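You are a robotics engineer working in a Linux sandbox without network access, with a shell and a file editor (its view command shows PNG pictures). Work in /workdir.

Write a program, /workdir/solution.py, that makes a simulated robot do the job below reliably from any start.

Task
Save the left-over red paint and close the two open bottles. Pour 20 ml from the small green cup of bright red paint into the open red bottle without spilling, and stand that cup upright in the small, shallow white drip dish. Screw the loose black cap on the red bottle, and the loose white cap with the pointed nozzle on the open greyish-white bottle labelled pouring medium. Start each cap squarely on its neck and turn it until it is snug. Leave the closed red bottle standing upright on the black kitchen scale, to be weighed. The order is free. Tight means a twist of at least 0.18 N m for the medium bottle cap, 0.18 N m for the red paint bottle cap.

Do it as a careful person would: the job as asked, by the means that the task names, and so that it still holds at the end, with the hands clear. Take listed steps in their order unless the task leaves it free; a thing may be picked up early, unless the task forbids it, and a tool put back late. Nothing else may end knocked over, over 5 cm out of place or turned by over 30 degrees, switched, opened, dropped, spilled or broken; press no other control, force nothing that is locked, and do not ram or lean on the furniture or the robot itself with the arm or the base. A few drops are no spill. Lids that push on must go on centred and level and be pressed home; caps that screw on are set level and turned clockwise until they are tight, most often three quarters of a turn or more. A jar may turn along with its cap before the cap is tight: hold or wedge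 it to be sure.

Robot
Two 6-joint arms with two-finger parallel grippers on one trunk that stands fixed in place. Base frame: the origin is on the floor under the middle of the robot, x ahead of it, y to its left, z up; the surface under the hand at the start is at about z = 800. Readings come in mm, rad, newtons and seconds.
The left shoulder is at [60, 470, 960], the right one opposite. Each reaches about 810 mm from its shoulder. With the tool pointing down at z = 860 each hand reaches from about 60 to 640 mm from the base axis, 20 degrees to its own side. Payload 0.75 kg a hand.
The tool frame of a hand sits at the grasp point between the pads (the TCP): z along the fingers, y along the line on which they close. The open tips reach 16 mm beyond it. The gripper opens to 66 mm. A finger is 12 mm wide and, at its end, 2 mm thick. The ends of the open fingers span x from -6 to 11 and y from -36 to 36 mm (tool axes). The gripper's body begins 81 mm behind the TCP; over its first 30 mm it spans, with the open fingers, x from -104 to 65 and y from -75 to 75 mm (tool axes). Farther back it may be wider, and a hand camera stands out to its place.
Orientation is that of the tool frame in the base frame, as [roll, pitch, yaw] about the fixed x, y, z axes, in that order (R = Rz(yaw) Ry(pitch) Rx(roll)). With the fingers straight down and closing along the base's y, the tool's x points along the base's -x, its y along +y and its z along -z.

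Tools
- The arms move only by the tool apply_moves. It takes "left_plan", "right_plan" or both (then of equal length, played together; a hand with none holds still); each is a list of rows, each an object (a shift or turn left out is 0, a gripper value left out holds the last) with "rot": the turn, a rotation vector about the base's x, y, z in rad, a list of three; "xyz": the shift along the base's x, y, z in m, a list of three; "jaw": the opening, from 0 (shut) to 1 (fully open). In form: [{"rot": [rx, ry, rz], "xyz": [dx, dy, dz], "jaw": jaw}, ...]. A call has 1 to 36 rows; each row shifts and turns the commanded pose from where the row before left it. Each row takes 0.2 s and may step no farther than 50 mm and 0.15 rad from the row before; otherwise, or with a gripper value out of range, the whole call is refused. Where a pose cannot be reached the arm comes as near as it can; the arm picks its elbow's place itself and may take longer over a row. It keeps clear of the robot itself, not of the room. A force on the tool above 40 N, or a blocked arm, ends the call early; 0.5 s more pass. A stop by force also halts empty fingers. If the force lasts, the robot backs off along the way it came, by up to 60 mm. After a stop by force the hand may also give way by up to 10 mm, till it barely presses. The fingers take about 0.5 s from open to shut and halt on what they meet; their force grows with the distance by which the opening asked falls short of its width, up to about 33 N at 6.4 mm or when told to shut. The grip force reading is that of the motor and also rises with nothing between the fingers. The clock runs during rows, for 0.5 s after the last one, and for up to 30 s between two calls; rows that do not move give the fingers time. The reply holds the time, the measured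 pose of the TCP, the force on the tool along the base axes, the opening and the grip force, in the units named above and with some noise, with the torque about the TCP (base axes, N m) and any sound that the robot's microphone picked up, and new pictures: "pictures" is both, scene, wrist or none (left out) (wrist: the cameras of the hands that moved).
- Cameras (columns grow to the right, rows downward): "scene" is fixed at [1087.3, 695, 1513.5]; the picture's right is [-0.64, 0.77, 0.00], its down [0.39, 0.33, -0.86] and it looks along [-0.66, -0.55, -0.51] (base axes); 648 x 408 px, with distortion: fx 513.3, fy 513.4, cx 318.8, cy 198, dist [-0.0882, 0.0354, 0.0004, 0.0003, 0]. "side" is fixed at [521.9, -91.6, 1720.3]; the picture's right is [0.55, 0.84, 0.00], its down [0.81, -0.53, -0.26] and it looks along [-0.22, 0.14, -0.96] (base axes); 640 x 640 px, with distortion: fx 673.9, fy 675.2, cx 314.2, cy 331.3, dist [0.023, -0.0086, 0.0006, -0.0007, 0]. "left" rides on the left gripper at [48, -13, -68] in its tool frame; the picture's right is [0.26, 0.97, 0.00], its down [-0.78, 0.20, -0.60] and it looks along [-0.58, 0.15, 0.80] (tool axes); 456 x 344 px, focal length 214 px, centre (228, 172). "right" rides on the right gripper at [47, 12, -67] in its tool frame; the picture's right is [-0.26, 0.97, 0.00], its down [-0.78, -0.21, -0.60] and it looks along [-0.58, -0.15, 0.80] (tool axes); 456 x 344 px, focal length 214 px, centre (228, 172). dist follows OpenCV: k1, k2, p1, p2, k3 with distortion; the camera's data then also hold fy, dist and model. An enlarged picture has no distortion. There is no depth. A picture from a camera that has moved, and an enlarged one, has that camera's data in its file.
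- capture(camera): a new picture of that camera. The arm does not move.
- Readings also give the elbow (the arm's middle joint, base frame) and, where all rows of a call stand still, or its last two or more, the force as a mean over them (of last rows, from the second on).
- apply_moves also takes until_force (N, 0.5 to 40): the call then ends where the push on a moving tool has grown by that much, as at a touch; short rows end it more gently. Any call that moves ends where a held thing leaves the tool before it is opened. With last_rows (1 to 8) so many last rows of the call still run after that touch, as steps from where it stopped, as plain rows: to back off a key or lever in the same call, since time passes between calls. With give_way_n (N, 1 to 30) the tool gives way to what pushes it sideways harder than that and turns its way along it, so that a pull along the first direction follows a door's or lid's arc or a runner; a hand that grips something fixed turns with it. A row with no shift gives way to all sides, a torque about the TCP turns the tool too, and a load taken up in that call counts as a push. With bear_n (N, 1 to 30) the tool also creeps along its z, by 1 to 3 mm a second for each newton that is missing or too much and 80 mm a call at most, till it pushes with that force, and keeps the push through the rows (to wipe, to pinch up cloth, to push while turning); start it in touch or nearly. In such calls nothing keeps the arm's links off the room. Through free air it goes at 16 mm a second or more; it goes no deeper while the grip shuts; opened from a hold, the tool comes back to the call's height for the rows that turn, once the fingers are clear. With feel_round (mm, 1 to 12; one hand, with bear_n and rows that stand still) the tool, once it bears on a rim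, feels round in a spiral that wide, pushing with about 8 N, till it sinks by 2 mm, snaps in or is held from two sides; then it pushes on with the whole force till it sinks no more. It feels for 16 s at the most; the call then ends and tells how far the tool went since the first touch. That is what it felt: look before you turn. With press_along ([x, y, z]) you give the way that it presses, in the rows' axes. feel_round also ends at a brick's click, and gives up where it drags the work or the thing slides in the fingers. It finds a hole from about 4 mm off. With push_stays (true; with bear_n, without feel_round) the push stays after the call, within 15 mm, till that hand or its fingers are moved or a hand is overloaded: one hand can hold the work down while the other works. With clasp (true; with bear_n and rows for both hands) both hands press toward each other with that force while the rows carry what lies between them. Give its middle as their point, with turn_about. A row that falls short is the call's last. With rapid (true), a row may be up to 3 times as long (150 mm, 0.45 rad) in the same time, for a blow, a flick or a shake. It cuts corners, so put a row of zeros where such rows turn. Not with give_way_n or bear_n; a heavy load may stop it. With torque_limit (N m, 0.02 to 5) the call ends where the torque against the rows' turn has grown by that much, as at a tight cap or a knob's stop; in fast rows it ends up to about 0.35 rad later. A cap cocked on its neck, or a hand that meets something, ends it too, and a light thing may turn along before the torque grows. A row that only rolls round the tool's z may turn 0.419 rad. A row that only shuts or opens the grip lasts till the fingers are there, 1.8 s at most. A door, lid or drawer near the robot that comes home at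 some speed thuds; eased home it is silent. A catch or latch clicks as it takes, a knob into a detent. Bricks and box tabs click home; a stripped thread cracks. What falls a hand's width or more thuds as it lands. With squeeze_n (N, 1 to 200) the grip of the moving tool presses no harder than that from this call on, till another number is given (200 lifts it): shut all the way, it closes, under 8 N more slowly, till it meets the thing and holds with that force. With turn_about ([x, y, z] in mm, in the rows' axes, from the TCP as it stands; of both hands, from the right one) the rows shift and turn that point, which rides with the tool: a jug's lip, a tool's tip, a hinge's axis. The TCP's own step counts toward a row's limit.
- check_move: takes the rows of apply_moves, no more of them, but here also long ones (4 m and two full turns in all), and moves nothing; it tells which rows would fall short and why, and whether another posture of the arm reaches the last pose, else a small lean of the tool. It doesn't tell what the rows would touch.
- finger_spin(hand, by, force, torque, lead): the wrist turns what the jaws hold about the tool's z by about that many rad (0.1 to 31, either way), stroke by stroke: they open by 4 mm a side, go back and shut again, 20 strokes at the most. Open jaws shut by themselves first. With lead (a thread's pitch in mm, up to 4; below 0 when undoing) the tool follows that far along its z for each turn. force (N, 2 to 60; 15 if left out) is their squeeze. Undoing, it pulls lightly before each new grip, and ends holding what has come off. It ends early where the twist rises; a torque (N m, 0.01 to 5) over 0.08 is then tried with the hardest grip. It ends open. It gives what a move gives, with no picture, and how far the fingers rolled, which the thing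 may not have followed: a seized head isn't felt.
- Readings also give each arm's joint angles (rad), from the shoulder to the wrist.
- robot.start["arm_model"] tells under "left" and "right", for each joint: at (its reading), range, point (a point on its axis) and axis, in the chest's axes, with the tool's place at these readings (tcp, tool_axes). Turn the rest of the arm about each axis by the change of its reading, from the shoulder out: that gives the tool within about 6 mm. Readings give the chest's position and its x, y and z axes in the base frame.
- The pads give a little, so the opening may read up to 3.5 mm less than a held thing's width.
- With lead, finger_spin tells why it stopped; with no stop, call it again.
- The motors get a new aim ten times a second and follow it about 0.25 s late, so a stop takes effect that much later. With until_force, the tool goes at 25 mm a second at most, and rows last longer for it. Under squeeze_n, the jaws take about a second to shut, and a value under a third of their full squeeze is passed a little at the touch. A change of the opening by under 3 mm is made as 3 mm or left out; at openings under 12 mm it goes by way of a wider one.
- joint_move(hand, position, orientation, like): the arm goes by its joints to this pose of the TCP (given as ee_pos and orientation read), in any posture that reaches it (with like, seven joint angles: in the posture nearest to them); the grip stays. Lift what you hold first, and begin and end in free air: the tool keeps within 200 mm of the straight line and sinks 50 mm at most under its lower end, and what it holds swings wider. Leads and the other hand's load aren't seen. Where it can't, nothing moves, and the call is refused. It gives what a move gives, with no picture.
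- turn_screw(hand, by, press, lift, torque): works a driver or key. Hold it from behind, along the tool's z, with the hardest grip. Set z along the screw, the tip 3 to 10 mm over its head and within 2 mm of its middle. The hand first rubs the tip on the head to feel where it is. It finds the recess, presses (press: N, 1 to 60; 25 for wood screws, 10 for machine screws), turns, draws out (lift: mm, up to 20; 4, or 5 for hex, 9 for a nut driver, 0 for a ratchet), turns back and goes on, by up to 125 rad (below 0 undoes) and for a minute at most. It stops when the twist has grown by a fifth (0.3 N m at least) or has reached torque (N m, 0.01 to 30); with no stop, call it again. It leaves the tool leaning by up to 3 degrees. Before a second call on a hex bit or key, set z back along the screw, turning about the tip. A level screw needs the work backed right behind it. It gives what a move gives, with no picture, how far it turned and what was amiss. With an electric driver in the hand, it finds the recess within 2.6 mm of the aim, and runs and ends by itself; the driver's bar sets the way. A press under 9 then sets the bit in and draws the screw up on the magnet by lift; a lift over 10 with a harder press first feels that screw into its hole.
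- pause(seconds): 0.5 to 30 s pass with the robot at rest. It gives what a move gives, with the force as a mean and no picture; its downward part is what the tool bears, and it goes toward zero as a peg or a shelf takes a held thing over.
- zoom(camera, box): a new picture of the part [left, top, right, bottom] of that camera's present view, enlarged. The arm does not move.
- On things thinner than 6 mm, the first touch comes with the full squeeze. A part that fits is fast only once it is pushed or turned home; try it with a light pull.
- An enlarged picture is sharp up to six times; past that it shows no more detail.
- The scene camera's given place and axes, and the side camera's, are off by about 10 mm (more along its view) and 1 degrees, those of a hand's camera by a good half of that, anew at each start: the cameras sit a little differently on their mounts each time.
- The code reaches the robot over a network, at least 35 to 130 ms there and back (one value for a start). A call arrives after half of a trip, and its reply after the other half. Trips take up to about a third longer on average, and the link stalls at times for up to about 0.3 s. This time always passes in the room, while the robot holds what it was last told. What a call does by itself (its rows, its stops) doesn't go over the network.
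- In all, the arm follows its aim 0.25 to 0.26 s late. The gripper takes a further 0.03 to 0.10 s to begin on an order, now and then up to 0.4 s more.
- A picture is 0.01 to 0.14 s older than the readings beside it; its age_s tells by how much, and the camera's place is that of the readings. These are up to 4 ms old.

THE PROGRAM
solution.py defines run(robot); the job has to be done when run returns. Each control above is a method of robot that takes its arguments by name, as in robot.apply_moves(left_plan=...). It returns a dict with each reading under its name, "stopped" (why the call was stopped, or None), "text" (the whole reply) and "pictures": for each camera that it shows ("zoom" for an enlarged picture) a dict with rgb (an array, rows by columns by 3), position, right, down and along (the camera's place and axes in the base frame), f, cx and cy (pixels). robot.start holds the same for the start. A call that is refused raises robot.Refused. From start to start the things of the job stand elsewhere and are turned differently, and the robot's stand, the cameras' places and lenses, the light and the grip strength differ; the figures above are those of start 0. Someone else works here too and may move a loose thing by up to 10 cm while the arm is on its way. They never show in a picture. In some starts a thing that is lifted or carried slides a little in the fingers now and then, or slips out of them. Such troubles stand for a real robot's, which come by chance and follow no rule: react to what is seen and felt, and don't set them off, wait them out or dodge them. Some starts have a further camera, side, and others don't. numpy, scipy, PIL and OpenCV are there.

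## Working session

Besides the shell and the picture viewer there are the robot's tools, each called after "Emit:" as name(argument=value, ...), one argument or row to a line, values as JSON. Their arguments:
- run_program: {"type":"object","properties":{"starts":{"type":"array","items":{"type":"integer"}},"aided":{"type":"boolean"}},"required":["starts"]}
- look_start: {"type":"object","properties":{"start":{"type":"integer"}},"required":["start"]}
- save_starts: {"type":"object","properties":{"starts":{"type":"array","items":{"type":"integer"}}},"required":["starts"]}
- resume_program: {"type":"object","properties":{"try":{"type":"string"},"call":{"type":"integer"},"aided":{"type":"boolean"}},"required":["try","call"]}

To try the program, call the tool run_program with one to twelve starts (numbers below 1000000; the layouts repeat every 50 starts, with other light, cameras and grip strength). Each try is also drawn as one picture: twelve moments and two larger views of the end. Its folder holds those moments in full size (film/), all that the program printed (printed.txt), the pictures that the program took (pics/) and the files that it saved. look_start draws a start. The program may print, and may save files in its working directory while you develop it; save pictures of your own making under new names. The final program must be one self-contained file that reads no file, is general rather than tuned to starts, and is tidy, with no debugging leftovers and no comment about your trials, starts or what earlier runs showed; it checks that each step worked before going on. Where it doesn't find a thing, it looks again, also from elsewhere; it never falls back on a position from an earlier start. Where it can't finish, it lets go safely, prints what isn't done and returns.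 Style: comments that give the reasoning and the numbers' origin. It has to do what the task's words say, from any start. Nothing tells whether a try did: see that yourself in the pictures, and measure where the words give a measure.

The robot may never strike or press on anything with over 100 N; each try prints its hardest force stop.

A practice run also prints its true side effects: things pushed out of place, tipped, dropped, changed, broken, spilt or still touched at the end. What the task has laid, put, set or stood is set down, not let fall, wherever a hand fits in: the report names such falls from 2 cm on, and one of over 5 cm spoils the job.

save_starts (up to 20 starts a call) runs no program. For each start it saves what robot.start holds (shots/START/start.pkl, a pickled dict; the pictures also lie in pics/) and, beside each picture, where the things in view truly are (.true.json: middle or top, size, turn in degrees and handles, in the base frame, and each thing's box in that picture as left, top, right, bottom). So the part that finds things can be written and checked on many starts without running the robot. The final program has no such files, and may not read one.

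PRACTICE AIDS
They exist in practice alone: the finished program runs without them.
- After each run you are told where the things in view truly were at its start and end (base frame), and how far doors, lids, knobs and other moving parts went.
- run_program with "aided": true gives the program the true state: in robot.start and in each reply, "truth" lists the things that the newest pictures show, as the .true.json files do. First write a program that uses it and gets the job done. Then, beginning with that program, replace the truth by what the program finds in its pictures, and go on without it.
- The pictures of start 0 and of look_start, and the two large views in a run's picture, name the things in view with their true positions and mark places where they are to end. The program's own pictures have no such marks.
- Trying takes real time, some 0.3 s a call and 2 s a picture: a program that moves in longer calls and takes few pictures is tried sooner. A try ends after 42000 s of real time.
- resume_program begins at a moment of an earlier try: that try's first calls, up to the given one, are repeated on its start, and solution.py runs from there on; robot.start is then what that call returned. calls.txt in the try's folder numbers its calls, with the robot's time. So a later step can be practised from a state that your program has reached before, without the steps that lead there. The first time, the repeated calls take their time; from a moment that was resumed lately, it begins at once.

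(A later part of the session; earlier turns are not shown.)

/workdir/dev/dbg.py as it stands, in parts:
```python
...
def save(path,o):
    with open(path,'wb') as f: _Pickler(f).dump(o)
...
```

View /workdir/runs/050_start421/film.png

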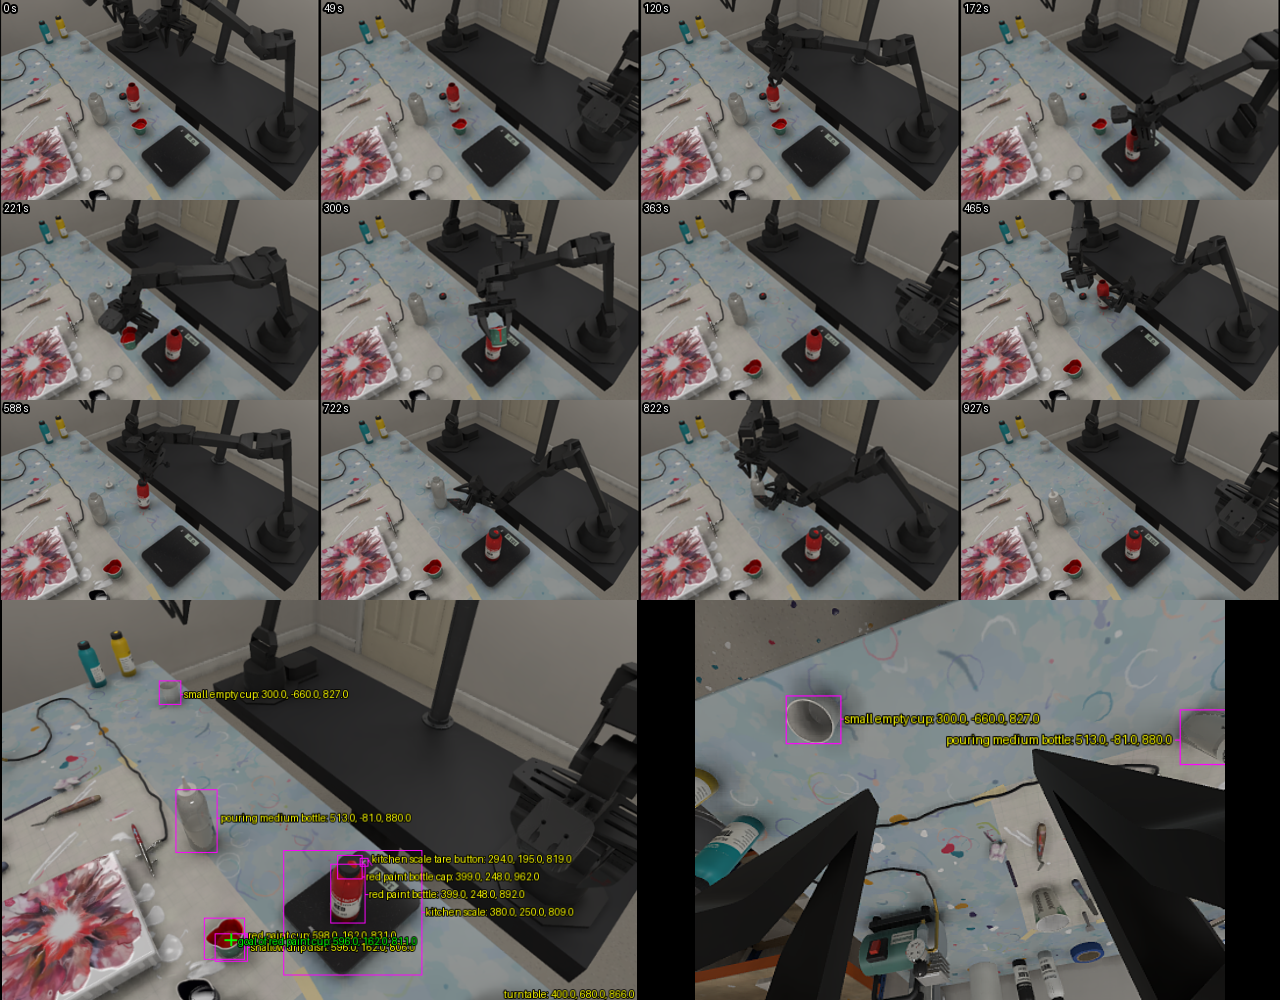

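View /workdir/runs/050_start422/film.png

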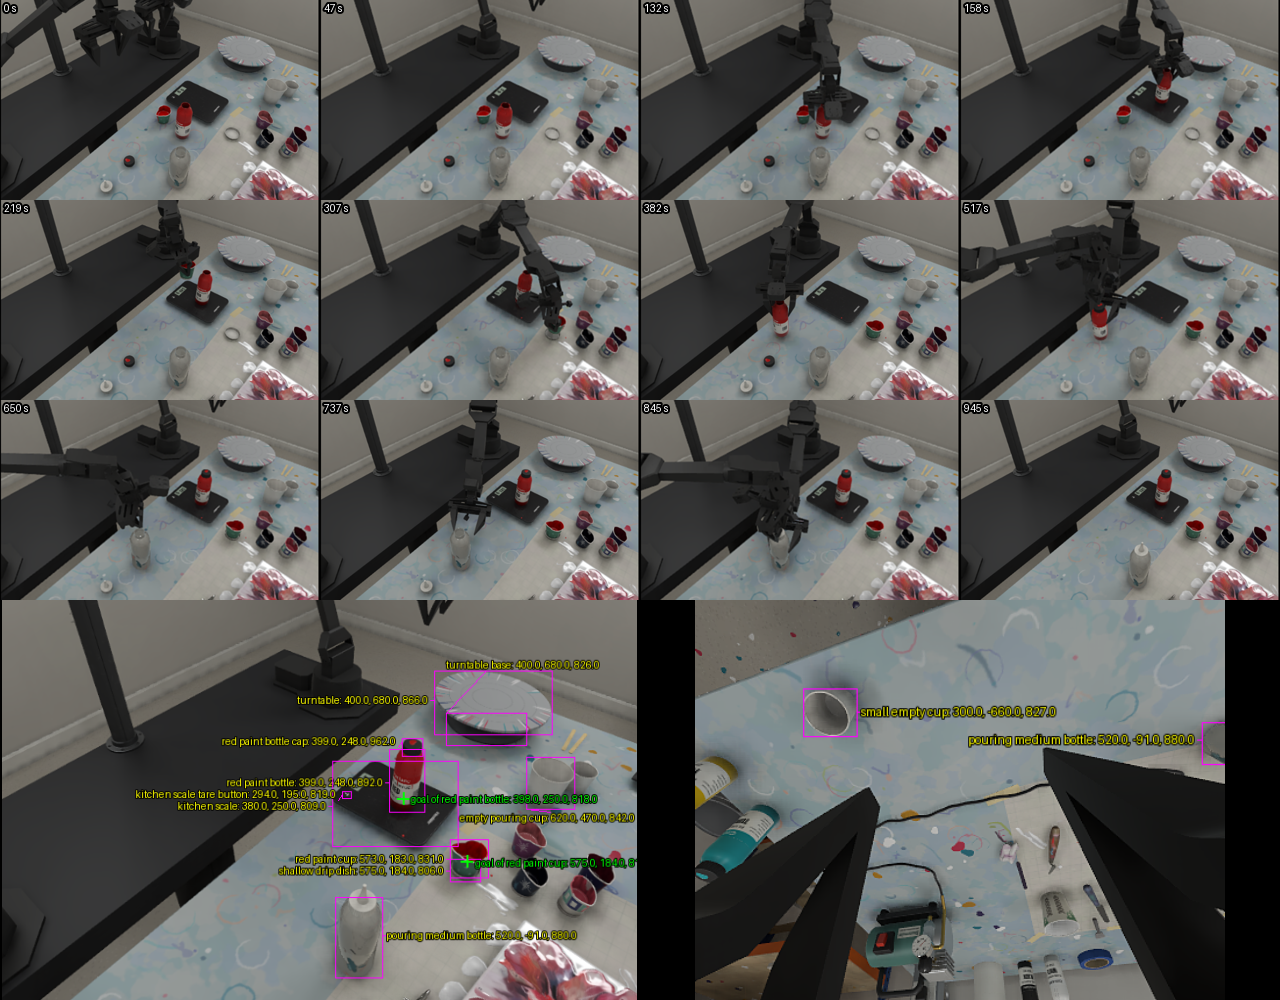

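View /workdir/runs/050_start432/film.png

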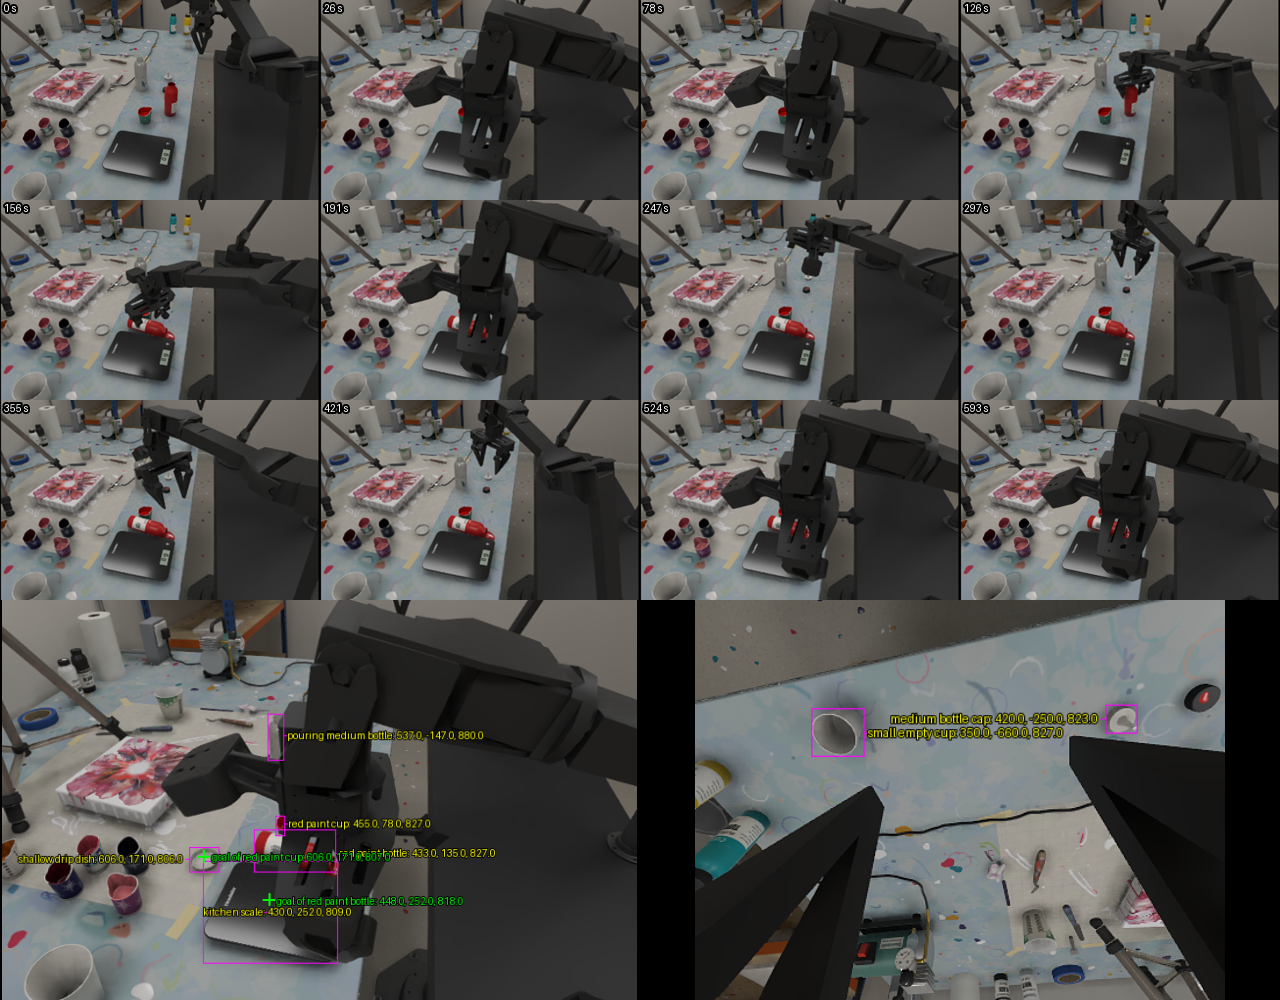

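```bash
cd /workdir; python3 - <<'E'
import glob
from PIL import Image, ImageDraw
ims=[]
for s in (419,424,425,427,430,433,435,438,444):
    f=sorted(glob.glob(f'runs/050_start{s}/film/11_*.png'))[0]
    im=Image.open(f).convert('RGB'); ImageDraw.Draw(im).text((5,5),str(s),fill=(255,255,0)); ims.append(im)
w,h=ims[0].size; print(w,h)
M=Image.new('RGB',(3*w,3*h))
for i,im in enumerate(ims): M.paste(im.resize((w,h)),((i%3)*w,(i//3)*h))
M.save('dev/ends_050.png')
E
for s in 419 421 422 424 425 427 430 432 433 435 438 444; do echo "== $s"; cat runs/050_start$s/printed.txt | head -8; done
```

```text
640 400
== 419
20.3 ml poured
== 421
21.1 ml poured
== 422
21.1 ml poured
Trying to close the medium bottle: the right arm was stopped in row 2 (right hand): the held thing left the tool; the commanded pose is now the measured one
== 424
20.3 ml poured
== 425
21.1 ml poured
Trying to close the medium bottle: the right arm was stopped in row 7 (right hand): the held thing left the tool; the commanded pose is now the measured one
== 427
20.3 ml poured
Trying to stand the cup in the dish: the cup can't be set down there as it is held
Trying to close the medium bottle: the right arm was stopped in row 1 (right hand): the held thing left the tool; the commanded pose is now the measured one
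== 430
20.3 ml poured
== 432
Trying to pour 20 ml into the red bottle: the left arm was stopped in row 8 (left hand): the held thing left the tool; the commanded pose is now the measured one
Trying to pour 20 ml into the red bottle: the red bottle is not seen standing anywhere in reach
Trying to pour 20 ml into the red bottle: the red bottle is not seen standing anywhere in reach
Trying to pour 20 ml into the red bottle: the red bottle is not seen standing anywhere in reach
Trying to pour 20 ml into the red bottle: the red bottle is not seen standing anywhere in reach
Trying to pour 20 ml into the red bottle: the red bottle is not seen standing anywhere in reach
Trying to pour 20 ml into the red bottle: the red bottle is not seen standing anywhere in reach
Trying to pour 20 ml into the red bottle: the red bottle is not seen standing anywhere in reach
== 433
19.5 ml poured
== 435
18.8 ml poured
== 438
20.3 ml poured
== 444
20.3 ml poured
```

View /workdir/dev/ends_050.png

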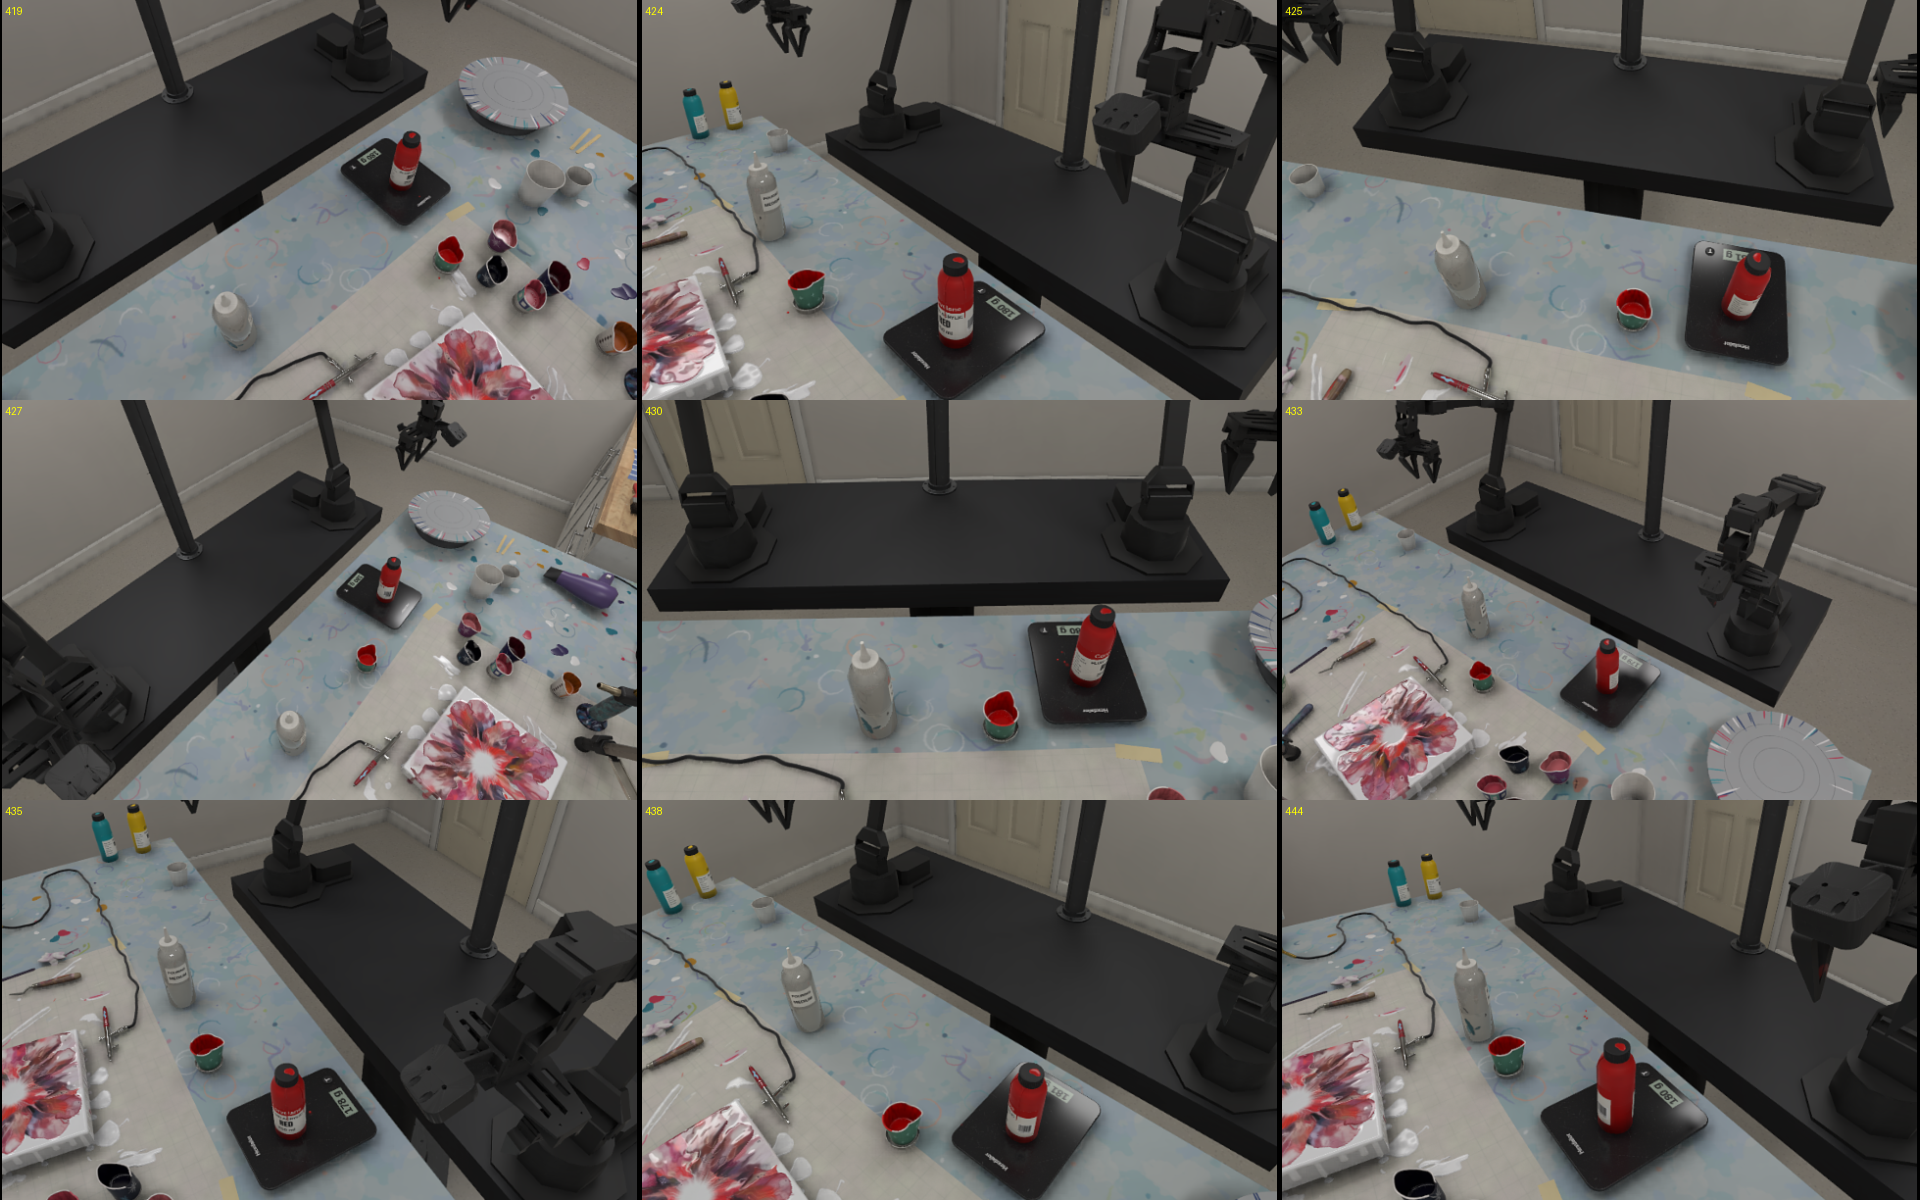

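```bash
cd /workdir; wc -l dev/src/*.py; cat dev/src/00_head.py dev/src/70_plan.py
```

```text
    36 dev/src/00_head.py
   119 dev/src/10_geom.py
   142 dev/src/20_table.py
   403 dev/src/30_arm.py
   138 dev/src/40_link.py
   126 dev/src/50_shape.py
    91 dev/src/55_things.py
   263 dev/src/60_find.py
    43 dev/src/65_scale.py
   361 dev/src/70_plan.py
   465 dev/src/80_job.py
  2187 total
"""Pours 20 ml of red paint back into its bottle, stands the cup in the drip dish, screws the caps on
both bottles and leaves the red one on the scale.

The arms are soft and their readings are degrees off, while a cap has under a millimetre of play on its
neck. So the paint marks on the table serve as a map that gives every camera its true pose, and both
arms are calibrated against that. Things are found by fitting their outlines to the pictures, and are
measured again before each grip and in the fingers. The red bottle stands on the scale while the paint
is poured, and the display tells the amount. For each cap one hand holds the bottle and the other turns.

Lengths are in mm, angles in rad and forces in N, in the base frame unless stated otherwise.
"""
from collections import namedtuple
from contextlib import suppress
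from functools import partial
from itertools import count, product

import cv2
import numpy as np
from scipy.ndimage import maximum_filter, maximum_filter1d
from scipy.optimize import least_squares
from scipy.spatial.transform import Rotation

TABLE_Z = 800.0
OPEN = 66.0  # the fingers' widest opening (mm)
UP = np.array([0.0, 0.0, 1.0])


class Trouble(Exception):
    """A step did not work; the text says how that showed."""


class Balked(Trouble):
    """The robot has ended a move that it goes on with when asked again. That happens where the wrist is
    straight, as a tool pose then leaves the forearm's roll open, and where the elbow nearly is."""


# ---------------------------------------------------------------- planning

# Things travel this high above what they stand on: more than the arm sags on its way, and so low
# that a thing which slips has no real fall.
HOVER = 20.0
AROUND = np.radians(np.arange(0, 360, 20))
TILTS = (0, 0.3, -0.3, 0.6, -0.6, 0.9, -0.9)
# In the tool's frame: where a thing's axis goes, a little toward the pads' middle, and the fingertips' corners.
PAD, TIPS = np.array([1, 0, 9.0]), np.array([[-3, 0, 16], [8.5, 0, 16]])
# The plate that the arms stand on ends at x = 170 and z = 830, and the robot keeps up to 10 mm off it.
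PLATE_X, PLATE_Z = 180, 840
STROKE = 2.7  # the wrist rolls this far (rad) to either side of its middle; its stops are at 3.0

# A way to have a hand at a thing: the thing's pose, the tool's in the thing's frame, and the joint
# angles with the hand drawn back from it.
Stance = namedtuple("Stance", "cost arm pose grip joints")
# Where a bottle is capped (None: where it stands) and by which arms; fetch(pose) gives a stance at
# the cap that keeps clear of the bottle and its holder.
WorkPlace = namedtuple("WorkPlace", "cost place holder turner fetch")


def by_cost(options):
    return sorted(filter(None, options), key=lambda option: option[0])


def cheapest(options):
    return next(iter(by_cost(options)), None)


def grip_pose(height, azimuth, tilt):
    """The tool's pose in a thing's frame: the pads on its axis, the fingers' lowest corner at that height."""
    R = tool_axes(azimuth, tilt)
    return Pose(UP * (height - ((TIPS - PAD) @ R[2]).min()) - R @ PAD, R)


def drawn_back(thing, grip):
    """The grip, moved back along the fingers till their tips are 20 mm above or beside the thing."""
    above = (thing.shape.height + 20 - grip.at(TIPS)[:, 2].min()) / max(-grip.axis[2], 0.01)
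    beside = (thing.shape.radius + 32) / max(norm(grip.axis[:2]), 0.01)
    return grip.shifted(-grip.axis * max(40, min(above, beside)))


def strain(q):
    """A cost for a nearly straight elbow or wrist, a rolled forearm and a wrist near the end of its roll."""
    return (5 * max(0, STRETCHED - q[2]) + 3 * max(0, 0.4 - abs(q[4])) + 0.5 * abs(q[3])
            + 0.1 * abs(q[5]) + 2 * max(0, abs(q[5]) - 2.6))


def change(q, like):
    """A cost for turning the wrist's joints, and for bending the wrist over to the other side."""
    return 0.15 * abs(q - like)[3:].sum() + 2 * (q[4] * like[4] < 0)


class Room:
    """What an arm must keep clear of: the table, the robot, the things (but for some) and more points."""

    def __init__(self, world, arm, but=(), more=()):
        self.arm, self.kin = arm, arm.kin
        # The least reach and room to spare (mm). Plans made before a grip keep more, as it will be a little off.
        self.slack, self.margin = (6, 5) if arm.load else (12, 8)
        arms = [other.posture.points() for other in world.eyes.arms.values() if other is not arm]
        things = [thing.pose.at(thing.shape.skin) for thing in world.others(*but)]
        self.cloud = np.concatenate([*things, *arms, *more, world.clutter()])

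    def clearance(self, q, gap, load=None, grip=None):
        posture = Posture(self.kin, q, gap)
        x, _, z = posture.tool.at(Posture.SKIN).T
        least = np.min(np.r_[z - TABLE_Z, np.maximum(x - PLATE_X, z - PLATE_Z), np.min(posture.distances(self.cloud))])
        if load:
            least = min(least, -load.shape.depth((grip * posture.tool.inverse()).at(self.cloud)).max())
        return least

    def inward(self, pose):
        return -heading(bearing(pose.p - self.kin.shoulder))

    def stance(self, thing, pose, grip):
        """Rates a grip on a thing at a pose, with the ways in and up; None if it won't do."""
        tool, back = pose * grip, pose * drawn_back(thing, grip)
        poses = [back, tool.shifted((back.p - tool.p) / 2), tool, tool.shifted(UP * (HOVER + 10))]
        path = self.kin.trace(poses, slack=self.slack)
        if path is None or Posture(self.kin, path[2], OPEN).distances(pose.at(thing.shape.skin))[1].min() < 8:
            return None
        clear = min(self.clearance(q, OPEN) for q in path)
        if clear < self.margin:
            return None
        cost = strain(path[2]) + 0.6 * norm(grip.axis[:2]) + 4 * max(0, 1 - clear / 30) ** 2
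        return Stance(cost, self.arm, pose, grip, path[0])

    def grips(self, thing, pose, tilts=TILTS, height=None):
        """All stances at a standing thing, the best first. The cup's wall is only parallel across its
        spout, and up to half a radian on from there, away from the deeper of its two dents."""
        azimuths = (bearing(pose.R.T @ (pose.p - self.kin.shoulder)) + AROUND if thing.round
                    else np.add.outer([0, np.pi], [0, -0.25, -0.5]).ravel())
        return by_cost(self.stance(thing, pose, grip_pose(height or thing.grip, azimuth, tilt))
                       for azimuth, tilt in product(azimuths, tilts))

    def puts(self, thing, grip, like, place, yaws=AROUND):
        """All stances that stand a gripped thing at a place, coming from joint angles like; the best first."""
        stances = filter(None, (self.stance(thing, Pose(place, rot_z(yaw)), grip) for yaw in yaws))
        return by_cost(stance._replace(cost=stance.cost + change(stance.joints, like)) for stance in stances)

    def route(self, goal):
        """Joint angles by which the empty hand swings to a goal: straight, or rising at either end."""
        def raised(q):
            tool = self.kin.forward(q)
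            for up, back in ((80, 0), (0, 70), (80, 70), (170, 0), (170, 70), (170, 140), (260, 70), (260, 160)):
                yield self.kin.inverse(tool.shifted(UP * up + self.inward(tool) * back), q)

        def clear(a, b):
            steps = int(abs(b - a) @ [25, 25, 20, 8, 10, 6]) + 2  # about every 20 mm
            return min(min(self.clearance(q, gap), self.kin.forward(q).p[2] - TABLE_Z - 20)
                       for q in np.linspace(a, b, steps))
        start, gap = self.arm.joints, self.arm.gap
        wanted = min(25, clear(start, start) - 3, clear(goal, goal) - 3)
        ends = [[(q, clear(end, q)) for q in [end, *raised(end)] if q is not None] for end in (start, goal)]
        best = min(5, wanted - 1), None
        for (a, out), (b, into) in sorted(product(*ends), key=lambda o: norm(o[0][0] - start) + norm(o[1][0] - goal)):
            least = min(out, into) if min(out, into) <= best[0] else min(out, into, clear(a, b))
            if least > best[0]:
                best = least, [q for q in (a, b) if q is not start and q is not goal] + [goal]
                if least >= wanted:
                    break
        if best[1] is None:
            raise Trouble(f"the {self.arm.name} hand has no free way")
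        return best[1]

    def carry(self, thing, grip, start, like, goal):
        """Tool poses by which a gripped thing goes upright and as low as it can, from the tool's pose
        start with joint angles like these, to its own pose goal; or None."""
        def clear(path):
            return min(self.clearance(q, OPEN - 12, thing, grip) for q in path)

        def raised(pose, top):
            """Near the end of its reach the arm can only rise by drawing in."""
            poses = [pose.shifted(UP * (top - pose.p[2]) + self.inward(pose) * back) for back in (0, 40, 80, 120)]
            return next((pose for pose in poses if self.kin.inverse(pose, like, 5) is not None), poses[0])
        goal = goal * grip
        first, last = self.kin.inverse(start, like), self.kin.inverse(goal, like)
        if first is None or last is None:
            return None
        aside, wanted = np.cross(UP, heading(bearing(goal.p - start.p))), min(20, clear([first, last]) - 3)
        best = min(3, wanted - 1), None
        for lift, detour in sorted(product((0, 30, 60, 110, 170), (0, 50, -50, 100, -100, 150, -150)),
                                   key=lambda way: way[0] + 0.4 * abs(way[1])):
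            up, over = (raised(end, max(start.p[2], goal.p[2]) + lift) for end in (start, goal))
            middle = self.arm.between(up, over, 0.5).shifted(aside * detour)
            # Where the short way round would cross the wrist's stop, the thing is turned the long way.
            halfway = self.kin.inverse(middle, like)
            round_about = halfway is None or abs(halfway[5] - (first[5] + last[5]) / 2) > np.pi / 2
            by_way = [Pose(middle.p, rot_z(np.pi * round_about) @ middle.R)] if detour or round_about else []
            corners = [start, up, *by_way, over, goal]
            legs, path = [(a, b) for a, b in zip(corners, corners[1:]) if norm(b.minus(a)) > 0.01], [first]
            for a, b in legs:
                leg = path and self.arm.straight(a, b, 75, path[-1])
                path = leg and path + leg
            if path and clear(path) > best[0]:
                best = clear(path), [b for _, b in legs]
                if best[0] > wanted:
                    break
        return best[1]

    def delivery(self, thing, grip, start, like, place, yaws=AROUND):
        """The best stance for standing a gripped thing at a place that also has a way to it; or None."""
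        for stance in self.puts(thing, grip, like, place, yaws)[:4]:
            if self.carry(thing, grip, start, like, stance.pose.shifted(UP * HOVER)) is not None:
                return stance
        return None


class Pouring:
    """How the cup is held to the bottle. Tipped toward its spout, the paint creeps out at the dents
    beside it; so it goes over the round side of the rim."""

    LIP = np.array([-27.9, 0, 53.6])
    # What the cup holds (ml) up to its lip at a tilt (degrees): its cone's volume, less 13 % for the wall.
    TILT = np.array([20, 28, 36, 40, 44, 48, 52, 56, 60, 64, 68, 72, 76, 80, 84])
    HOLDS = 0.87 * np.array([75.6, 67, 57.5, 52.2, 46.4, 39.9, 33.3, 27, 21.3, 16.1, 11.5, 7.6, 4.2, 1.6, 0])

    def __init__(self, bottle, azimuth):
        self.bottle, self.azimuth = bottle, azimuth

    def cup(self, degrees):
        """The cup's pose at a tilt. The paint clings to the wall and drops some 10 mm behind the lip,
        so the lip goes 8 mm past the mouth's middle, as low as leaves the wall 4 mm off the neck.
        Nearly upright, the cup can't get that far and keeps back."""
        shape, tilt = self.bottle.shape, np.radians(degrees)
        cos, sin = np.cos(tilt + 0.096), np.sin(tilt + 0.096)  # of the wall, which flares by 5 in 52
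        gap = 4 + 4 * max(0, 1 - tilt / 0.5)
        radii, below = shape.radii[-18:, 0], shape.height - shape.heights[-18:]
        high = np.clip((gap + (radii[-2] + 8) * cos) / sin, 8, 28)
        across = min(8, (((high + below) * sin - gap) / max(cos, 0.01) - radii).min())
        R = rot_z(self.azimuth) @ rot_y(tilt) @ rot_z(np.pi)
        lip = self.bottle.pose.at(UP * shape.height) + heading(self.azimuth) * across + UP * high
        return Pose(lip - R @ self.LIP, R)

    def ready(self):
        """Where the cup arrives and leaves: a little back from the bottle."""
        return self.cup(0).shifted(UP * 10 - heading(self.azimuth) * 20)

    def tilt_for(self, degrees, ml):
        """The tilt at which ml more have run out than at the given one."""
        return np.interp(ml - np.interp(degrees, self.TILT, self.HOLDS), -self.HOLDS, self.TILT)


class Planner:
    """Chooses hands, grips and places."""

    def __init__(self, world):
        self.world = world
        self.scale, self.cup, self.red, self.dish = map(world.things.get, ("scale", "cup", "red bottle", "dish"))
        # The strip beside the scale, as far as the things stand, is free table; its edge is 4 cm farther out.
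        y = [thing.pose.p[1] for thing in world.others()]
        self.strip = self.scale.pose.p[0] + np.arange(-105, 100, 20), np.arange(min(y) - 20, max(y), 20)

    def free_arms(self):
        return [arm for arm in self.world.eyes.arms.values() if not arm.load]

    def spots(self, thing):
        """Free places for a thing on the strip; near and roomy ones first."""
        return self.free(thing, np.array([(x, y, TABLE_Z) for x, y in product(*self.strip)]), thing.pose.p, 20)

    def free(self, thing, places, near, margin):
        """Those of the places that leave a margin (mm) round the thing, by their nearness and room."""
        cloud = Room(self.world, thing.carrier or self.free_arms()[0], [thing]).cloud
        cloud = cloud[cloud[:, 2] < TABLE_Z + 250]
        room = norm(places[:, None, :2] - cloud[:, :2]).min(1) - thing.shape.radius
        order = np.argsort(norm(places - near) + 3 * np.maximum(0, 3 * margin - room))
        return [place for place in places[order[room[order] > margin]] if self.world.on_surface(place)[2] == TABLE_Z]

    def transfer(self, thing, pose, place, yaws=AROUND):
        """The best stance in which to take a thing at a pose, so as to stand it at a place."""
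        options = []
        for arm in self.free_arms():
            room, costs = Room(self.world, arm, [thing]), [np.inf]
            for pick in room.grips(thing, pose):
                puts = pick.cost < min(costs) and room.puts(thing, pick.grip, pick.joints, place, yaws)
                if puts:
                    costs.append(pick.cost + puts[0].cost)
                    options.append((costs[-1], room, pick))
        for cost, room, pick in by_cost(options)[:6]:
            if room.delivery(thing, pick.grip, pose.shifted(UP * HOVER) * pick.grip, pick.joints, place, yaws):
                return pick._replace(cost=cost)
        return None

    def stopover(self, thing, plan):
        """A place on the table, and a choice of turns, to which a thing can be brought and from which
        plan(pose) has a way, also if it ends up a little off; or None."""
        options = []
        for place in self.spots(thing)[::3][:20]:
            for yaw in [bearing(thing.pose.R[:, 0])] if thing.round else AROUND[::3]:
                onward = plan(Pose(place, rot_z(yaw)))
                yaws = AROUND if thing.round else [yaw]
                there = onward and self.transfer(thing, thing.pose, place, yaws)
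                if there:
                    options.append((onward.cost + there.cost, place, yaws))
            if len(options) > 3:
                break
        return cheapest(options)[1:] if options else None

    def out_of_the_way(self, thing):
        """The bottle that stands nearest to a thing, and a place well away from it; or None."""
        bottles = [(norm(other.pose.p - thing.pose.p), other) for other in self.world.others(thing)
                   if other.shape.height > 100 and not other.carrier]
        if bottles and cheapest(bottles)[0] < 200:
            bottle = cheapest(bottles)[1]
            for place in [place for place in self.spots(bottle) if norm(place - thing.pose.p) > 200][:30:3]:
                if self.transfer(bottle, bottle.pose, place):
                    return bottle, place
        return None

    def pouring(self, room, grip, start, like):
        """For a grip on the cup, the best direction to pour in: (cost, pouring, joint angles), or None."""
        options = []
        for azimuth in AROUND:
            pouring = Pouring(self.red, azimuth)
            cups = [pouring.ready()] + [pouring.cup(degrees) for degrees in range(0, 85, 12)]
            path = room.kin.trace([cup * grip for cup in cups], slack=room.slack + 5)
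            clear = min(room.clearance(q, 50) for q in path) if path else 0
            if clear > room.margin + 1:
                cost = (max(strain(q) for q in path[3:]) + 0.3 * abs(np.diff(path, axis=0))[:, 3].sum()
                        + change(path[0], like) + 3 * max(0, 1 - clear / 20) ** 2 + 2 * (path[0][4] * path[-1][4] < 0))
                options.append((cost, pouring, path))
        return next((option for option in by_cost(options)[:3]
                     if room.carry(self.cup, grip, start, like, option[1].ready()) is not None), None)

    def pour_grip(self, pose):
        """The best stance at the cup for pouring; better if it also reaches the dish."""
        options = []
        for arm in self.free_arms():
            room = Room(self.world, arm, [self.cup])
            for pick in room.grips(self.cup, pose):
                if options and pick.cost > cheapest(options).cost:
                    break
                pour = self.pouring(room, pick.grip, pose.shifted(UP * HOVER) * pick.grip, pick.joints)
                if pour:
                    puts = room.puts(self.cup, pick.grip, pour[2][0], self.dish.pose.p)
                    options.append(pick._replace(cost=pick.cost + pour[0] + min([4] + [put.cost for put in puts])))
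        return cheapest(options)

    def lookouts(self, arm, pourer, path):
        """Joint angles at which a hand's camera sees the scale's display while the other pours, each
        from another direction than those before, since a lamp may be mirrored in it."""
        postures = [Posture(pourer.kin, q, 50) for q in path]
        room = Room(self.world, arm, more=[posture.points() for posture in postures])
        corners = self.scale.pose.at(DISPLAY + np.array(list(product((-16, 16), (-36, 0, 36), [0]))))
        middle, lens, tried = corners.mean(0), self.world.eyes.lens[arm.name], []
        for distance, z, swing, tilt in product((200, 260, 320, 380), (1050, 1120), (0, 0.35, -0.35), (0.3, 0.6, 0.9)):
            azimuth = bearing(middle - arm.kin.shoulder) + swing
            place = middle - heading(azimuth) * distance + UP * (z - middle[2])
            q = arm.kin.inverse(Pose(place, tool_axes(azimuth, tilt)), slack=15)
            if q is None or strain(q) > 1 or room.clearance(q, OPEN) < 50:
                continue
            lens.pose = arm.kin.forward(q) * arm.cal.seat()
            eye, screens = lens.pose.p, postures + [Posture(arm.kin, q, 60), *self.world.others(self.scale, self.cup)]
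            if (lens.inside(lens.pixels(corners), 25).all() and all(unit(eye - middle) @ old < 0.97 for old in tried)
                    and not any(screen.hides(corners, eye).any() for screen in screens)):
                tried.append(unit(eye - middle))
                yield q

    def side_hold(self, arm, bottle, pose):
        """A grip on the bottle's body from the side: nearly level, so that the other hand can turn
        above it, and so high that the camera clears the table."""
        return cheapest(Room(self.world, arm, [bottle]).grips(bottle, pose, [1.48], 76))

    def cap_grip(self, arm, cap, but, more, pose):
        """A cap is turned about the tool's axis, so it has to be taken from straight above."""
        return cheapest(Room(self.world, arm, [cap, *but], more).grips(cap, pose, [0]))

    @staticmethod
    def on_neck(arm, cap, foot):
        """The upright tool's pose on a cap with its foot there, the wrist wound back for a full stroke."""
        return Pose(foot + UP * grip_pose(cap.grip, 0, 0).p[2], tool_axes(bearing(foot - arm.kin.shoulder), 0, -STROKE))

    def work_places(self, bottle, cap):
        """For either way of sharing the work, the best place at which one hand can hold the bottle while
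        the other turns the cap; best where the bottle stands, and where the cap can be fetched as it lies."""
        best, arms = [], self.free_arms()
        places = [bottle.pose.p] * int(bottle.pose.p[2] < TABLE_Z + 5) + self.spots(bottle)
        for holder, turner in (arms, arms[::-1]):
            around, options = Room(self.world, turner, [bottle, cap]), []
            for place in places:
                pose = Pose(place, bottle.pose.R)
                top = self.on_neck(turner, cap, pose.at(UP * bottle.shape.height))
                path = turner.kin.trace([top.shifted(UP * (cap.shape.height + 5)), top.shifted(UP * -14)], slack=8)
                hold = path and len(options) < 30 and self.side_hold(holder, bottle, pose)
                if not hold or min(around.clearance(path[1] + turner.roll(angle), 50) for angle in range(6)) < 20:
                    continue
                holding = Posture(holder.kin, holder.kin.inverse(pose * hold.grip, hold.joints), 60)
                fetch = partial(self.cap_grip, turner, cap, [bottle], [pose.at(bottle.shape.skin), holding.points()])
                pick, moved = cap.pose and fetch(cap.pose), norm(place - bottle.pose.p)
                cost = hold.cost + strain(path[0]) + (pick.cost if pick else 4) + moved / 300 + 2 * (moved > 0)
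                options.append(WorkPlace(cost, place if moved else None, holder, turner, fetch))
            # A bottle that can't get there in one move goes by way of another place.
            best.append(next((work for work in by_cost(options)[:6]
                              if work.place is None or self.transfer(bottle, bottle.pose, work.place)),
                             options and cheapest(options)._replace(cost=cheapest(options).cost + 3)))
        if not any(best):
            raise Trouble(f"there is no room to work on the {bottle.name}")
        return by_cost(best)
```

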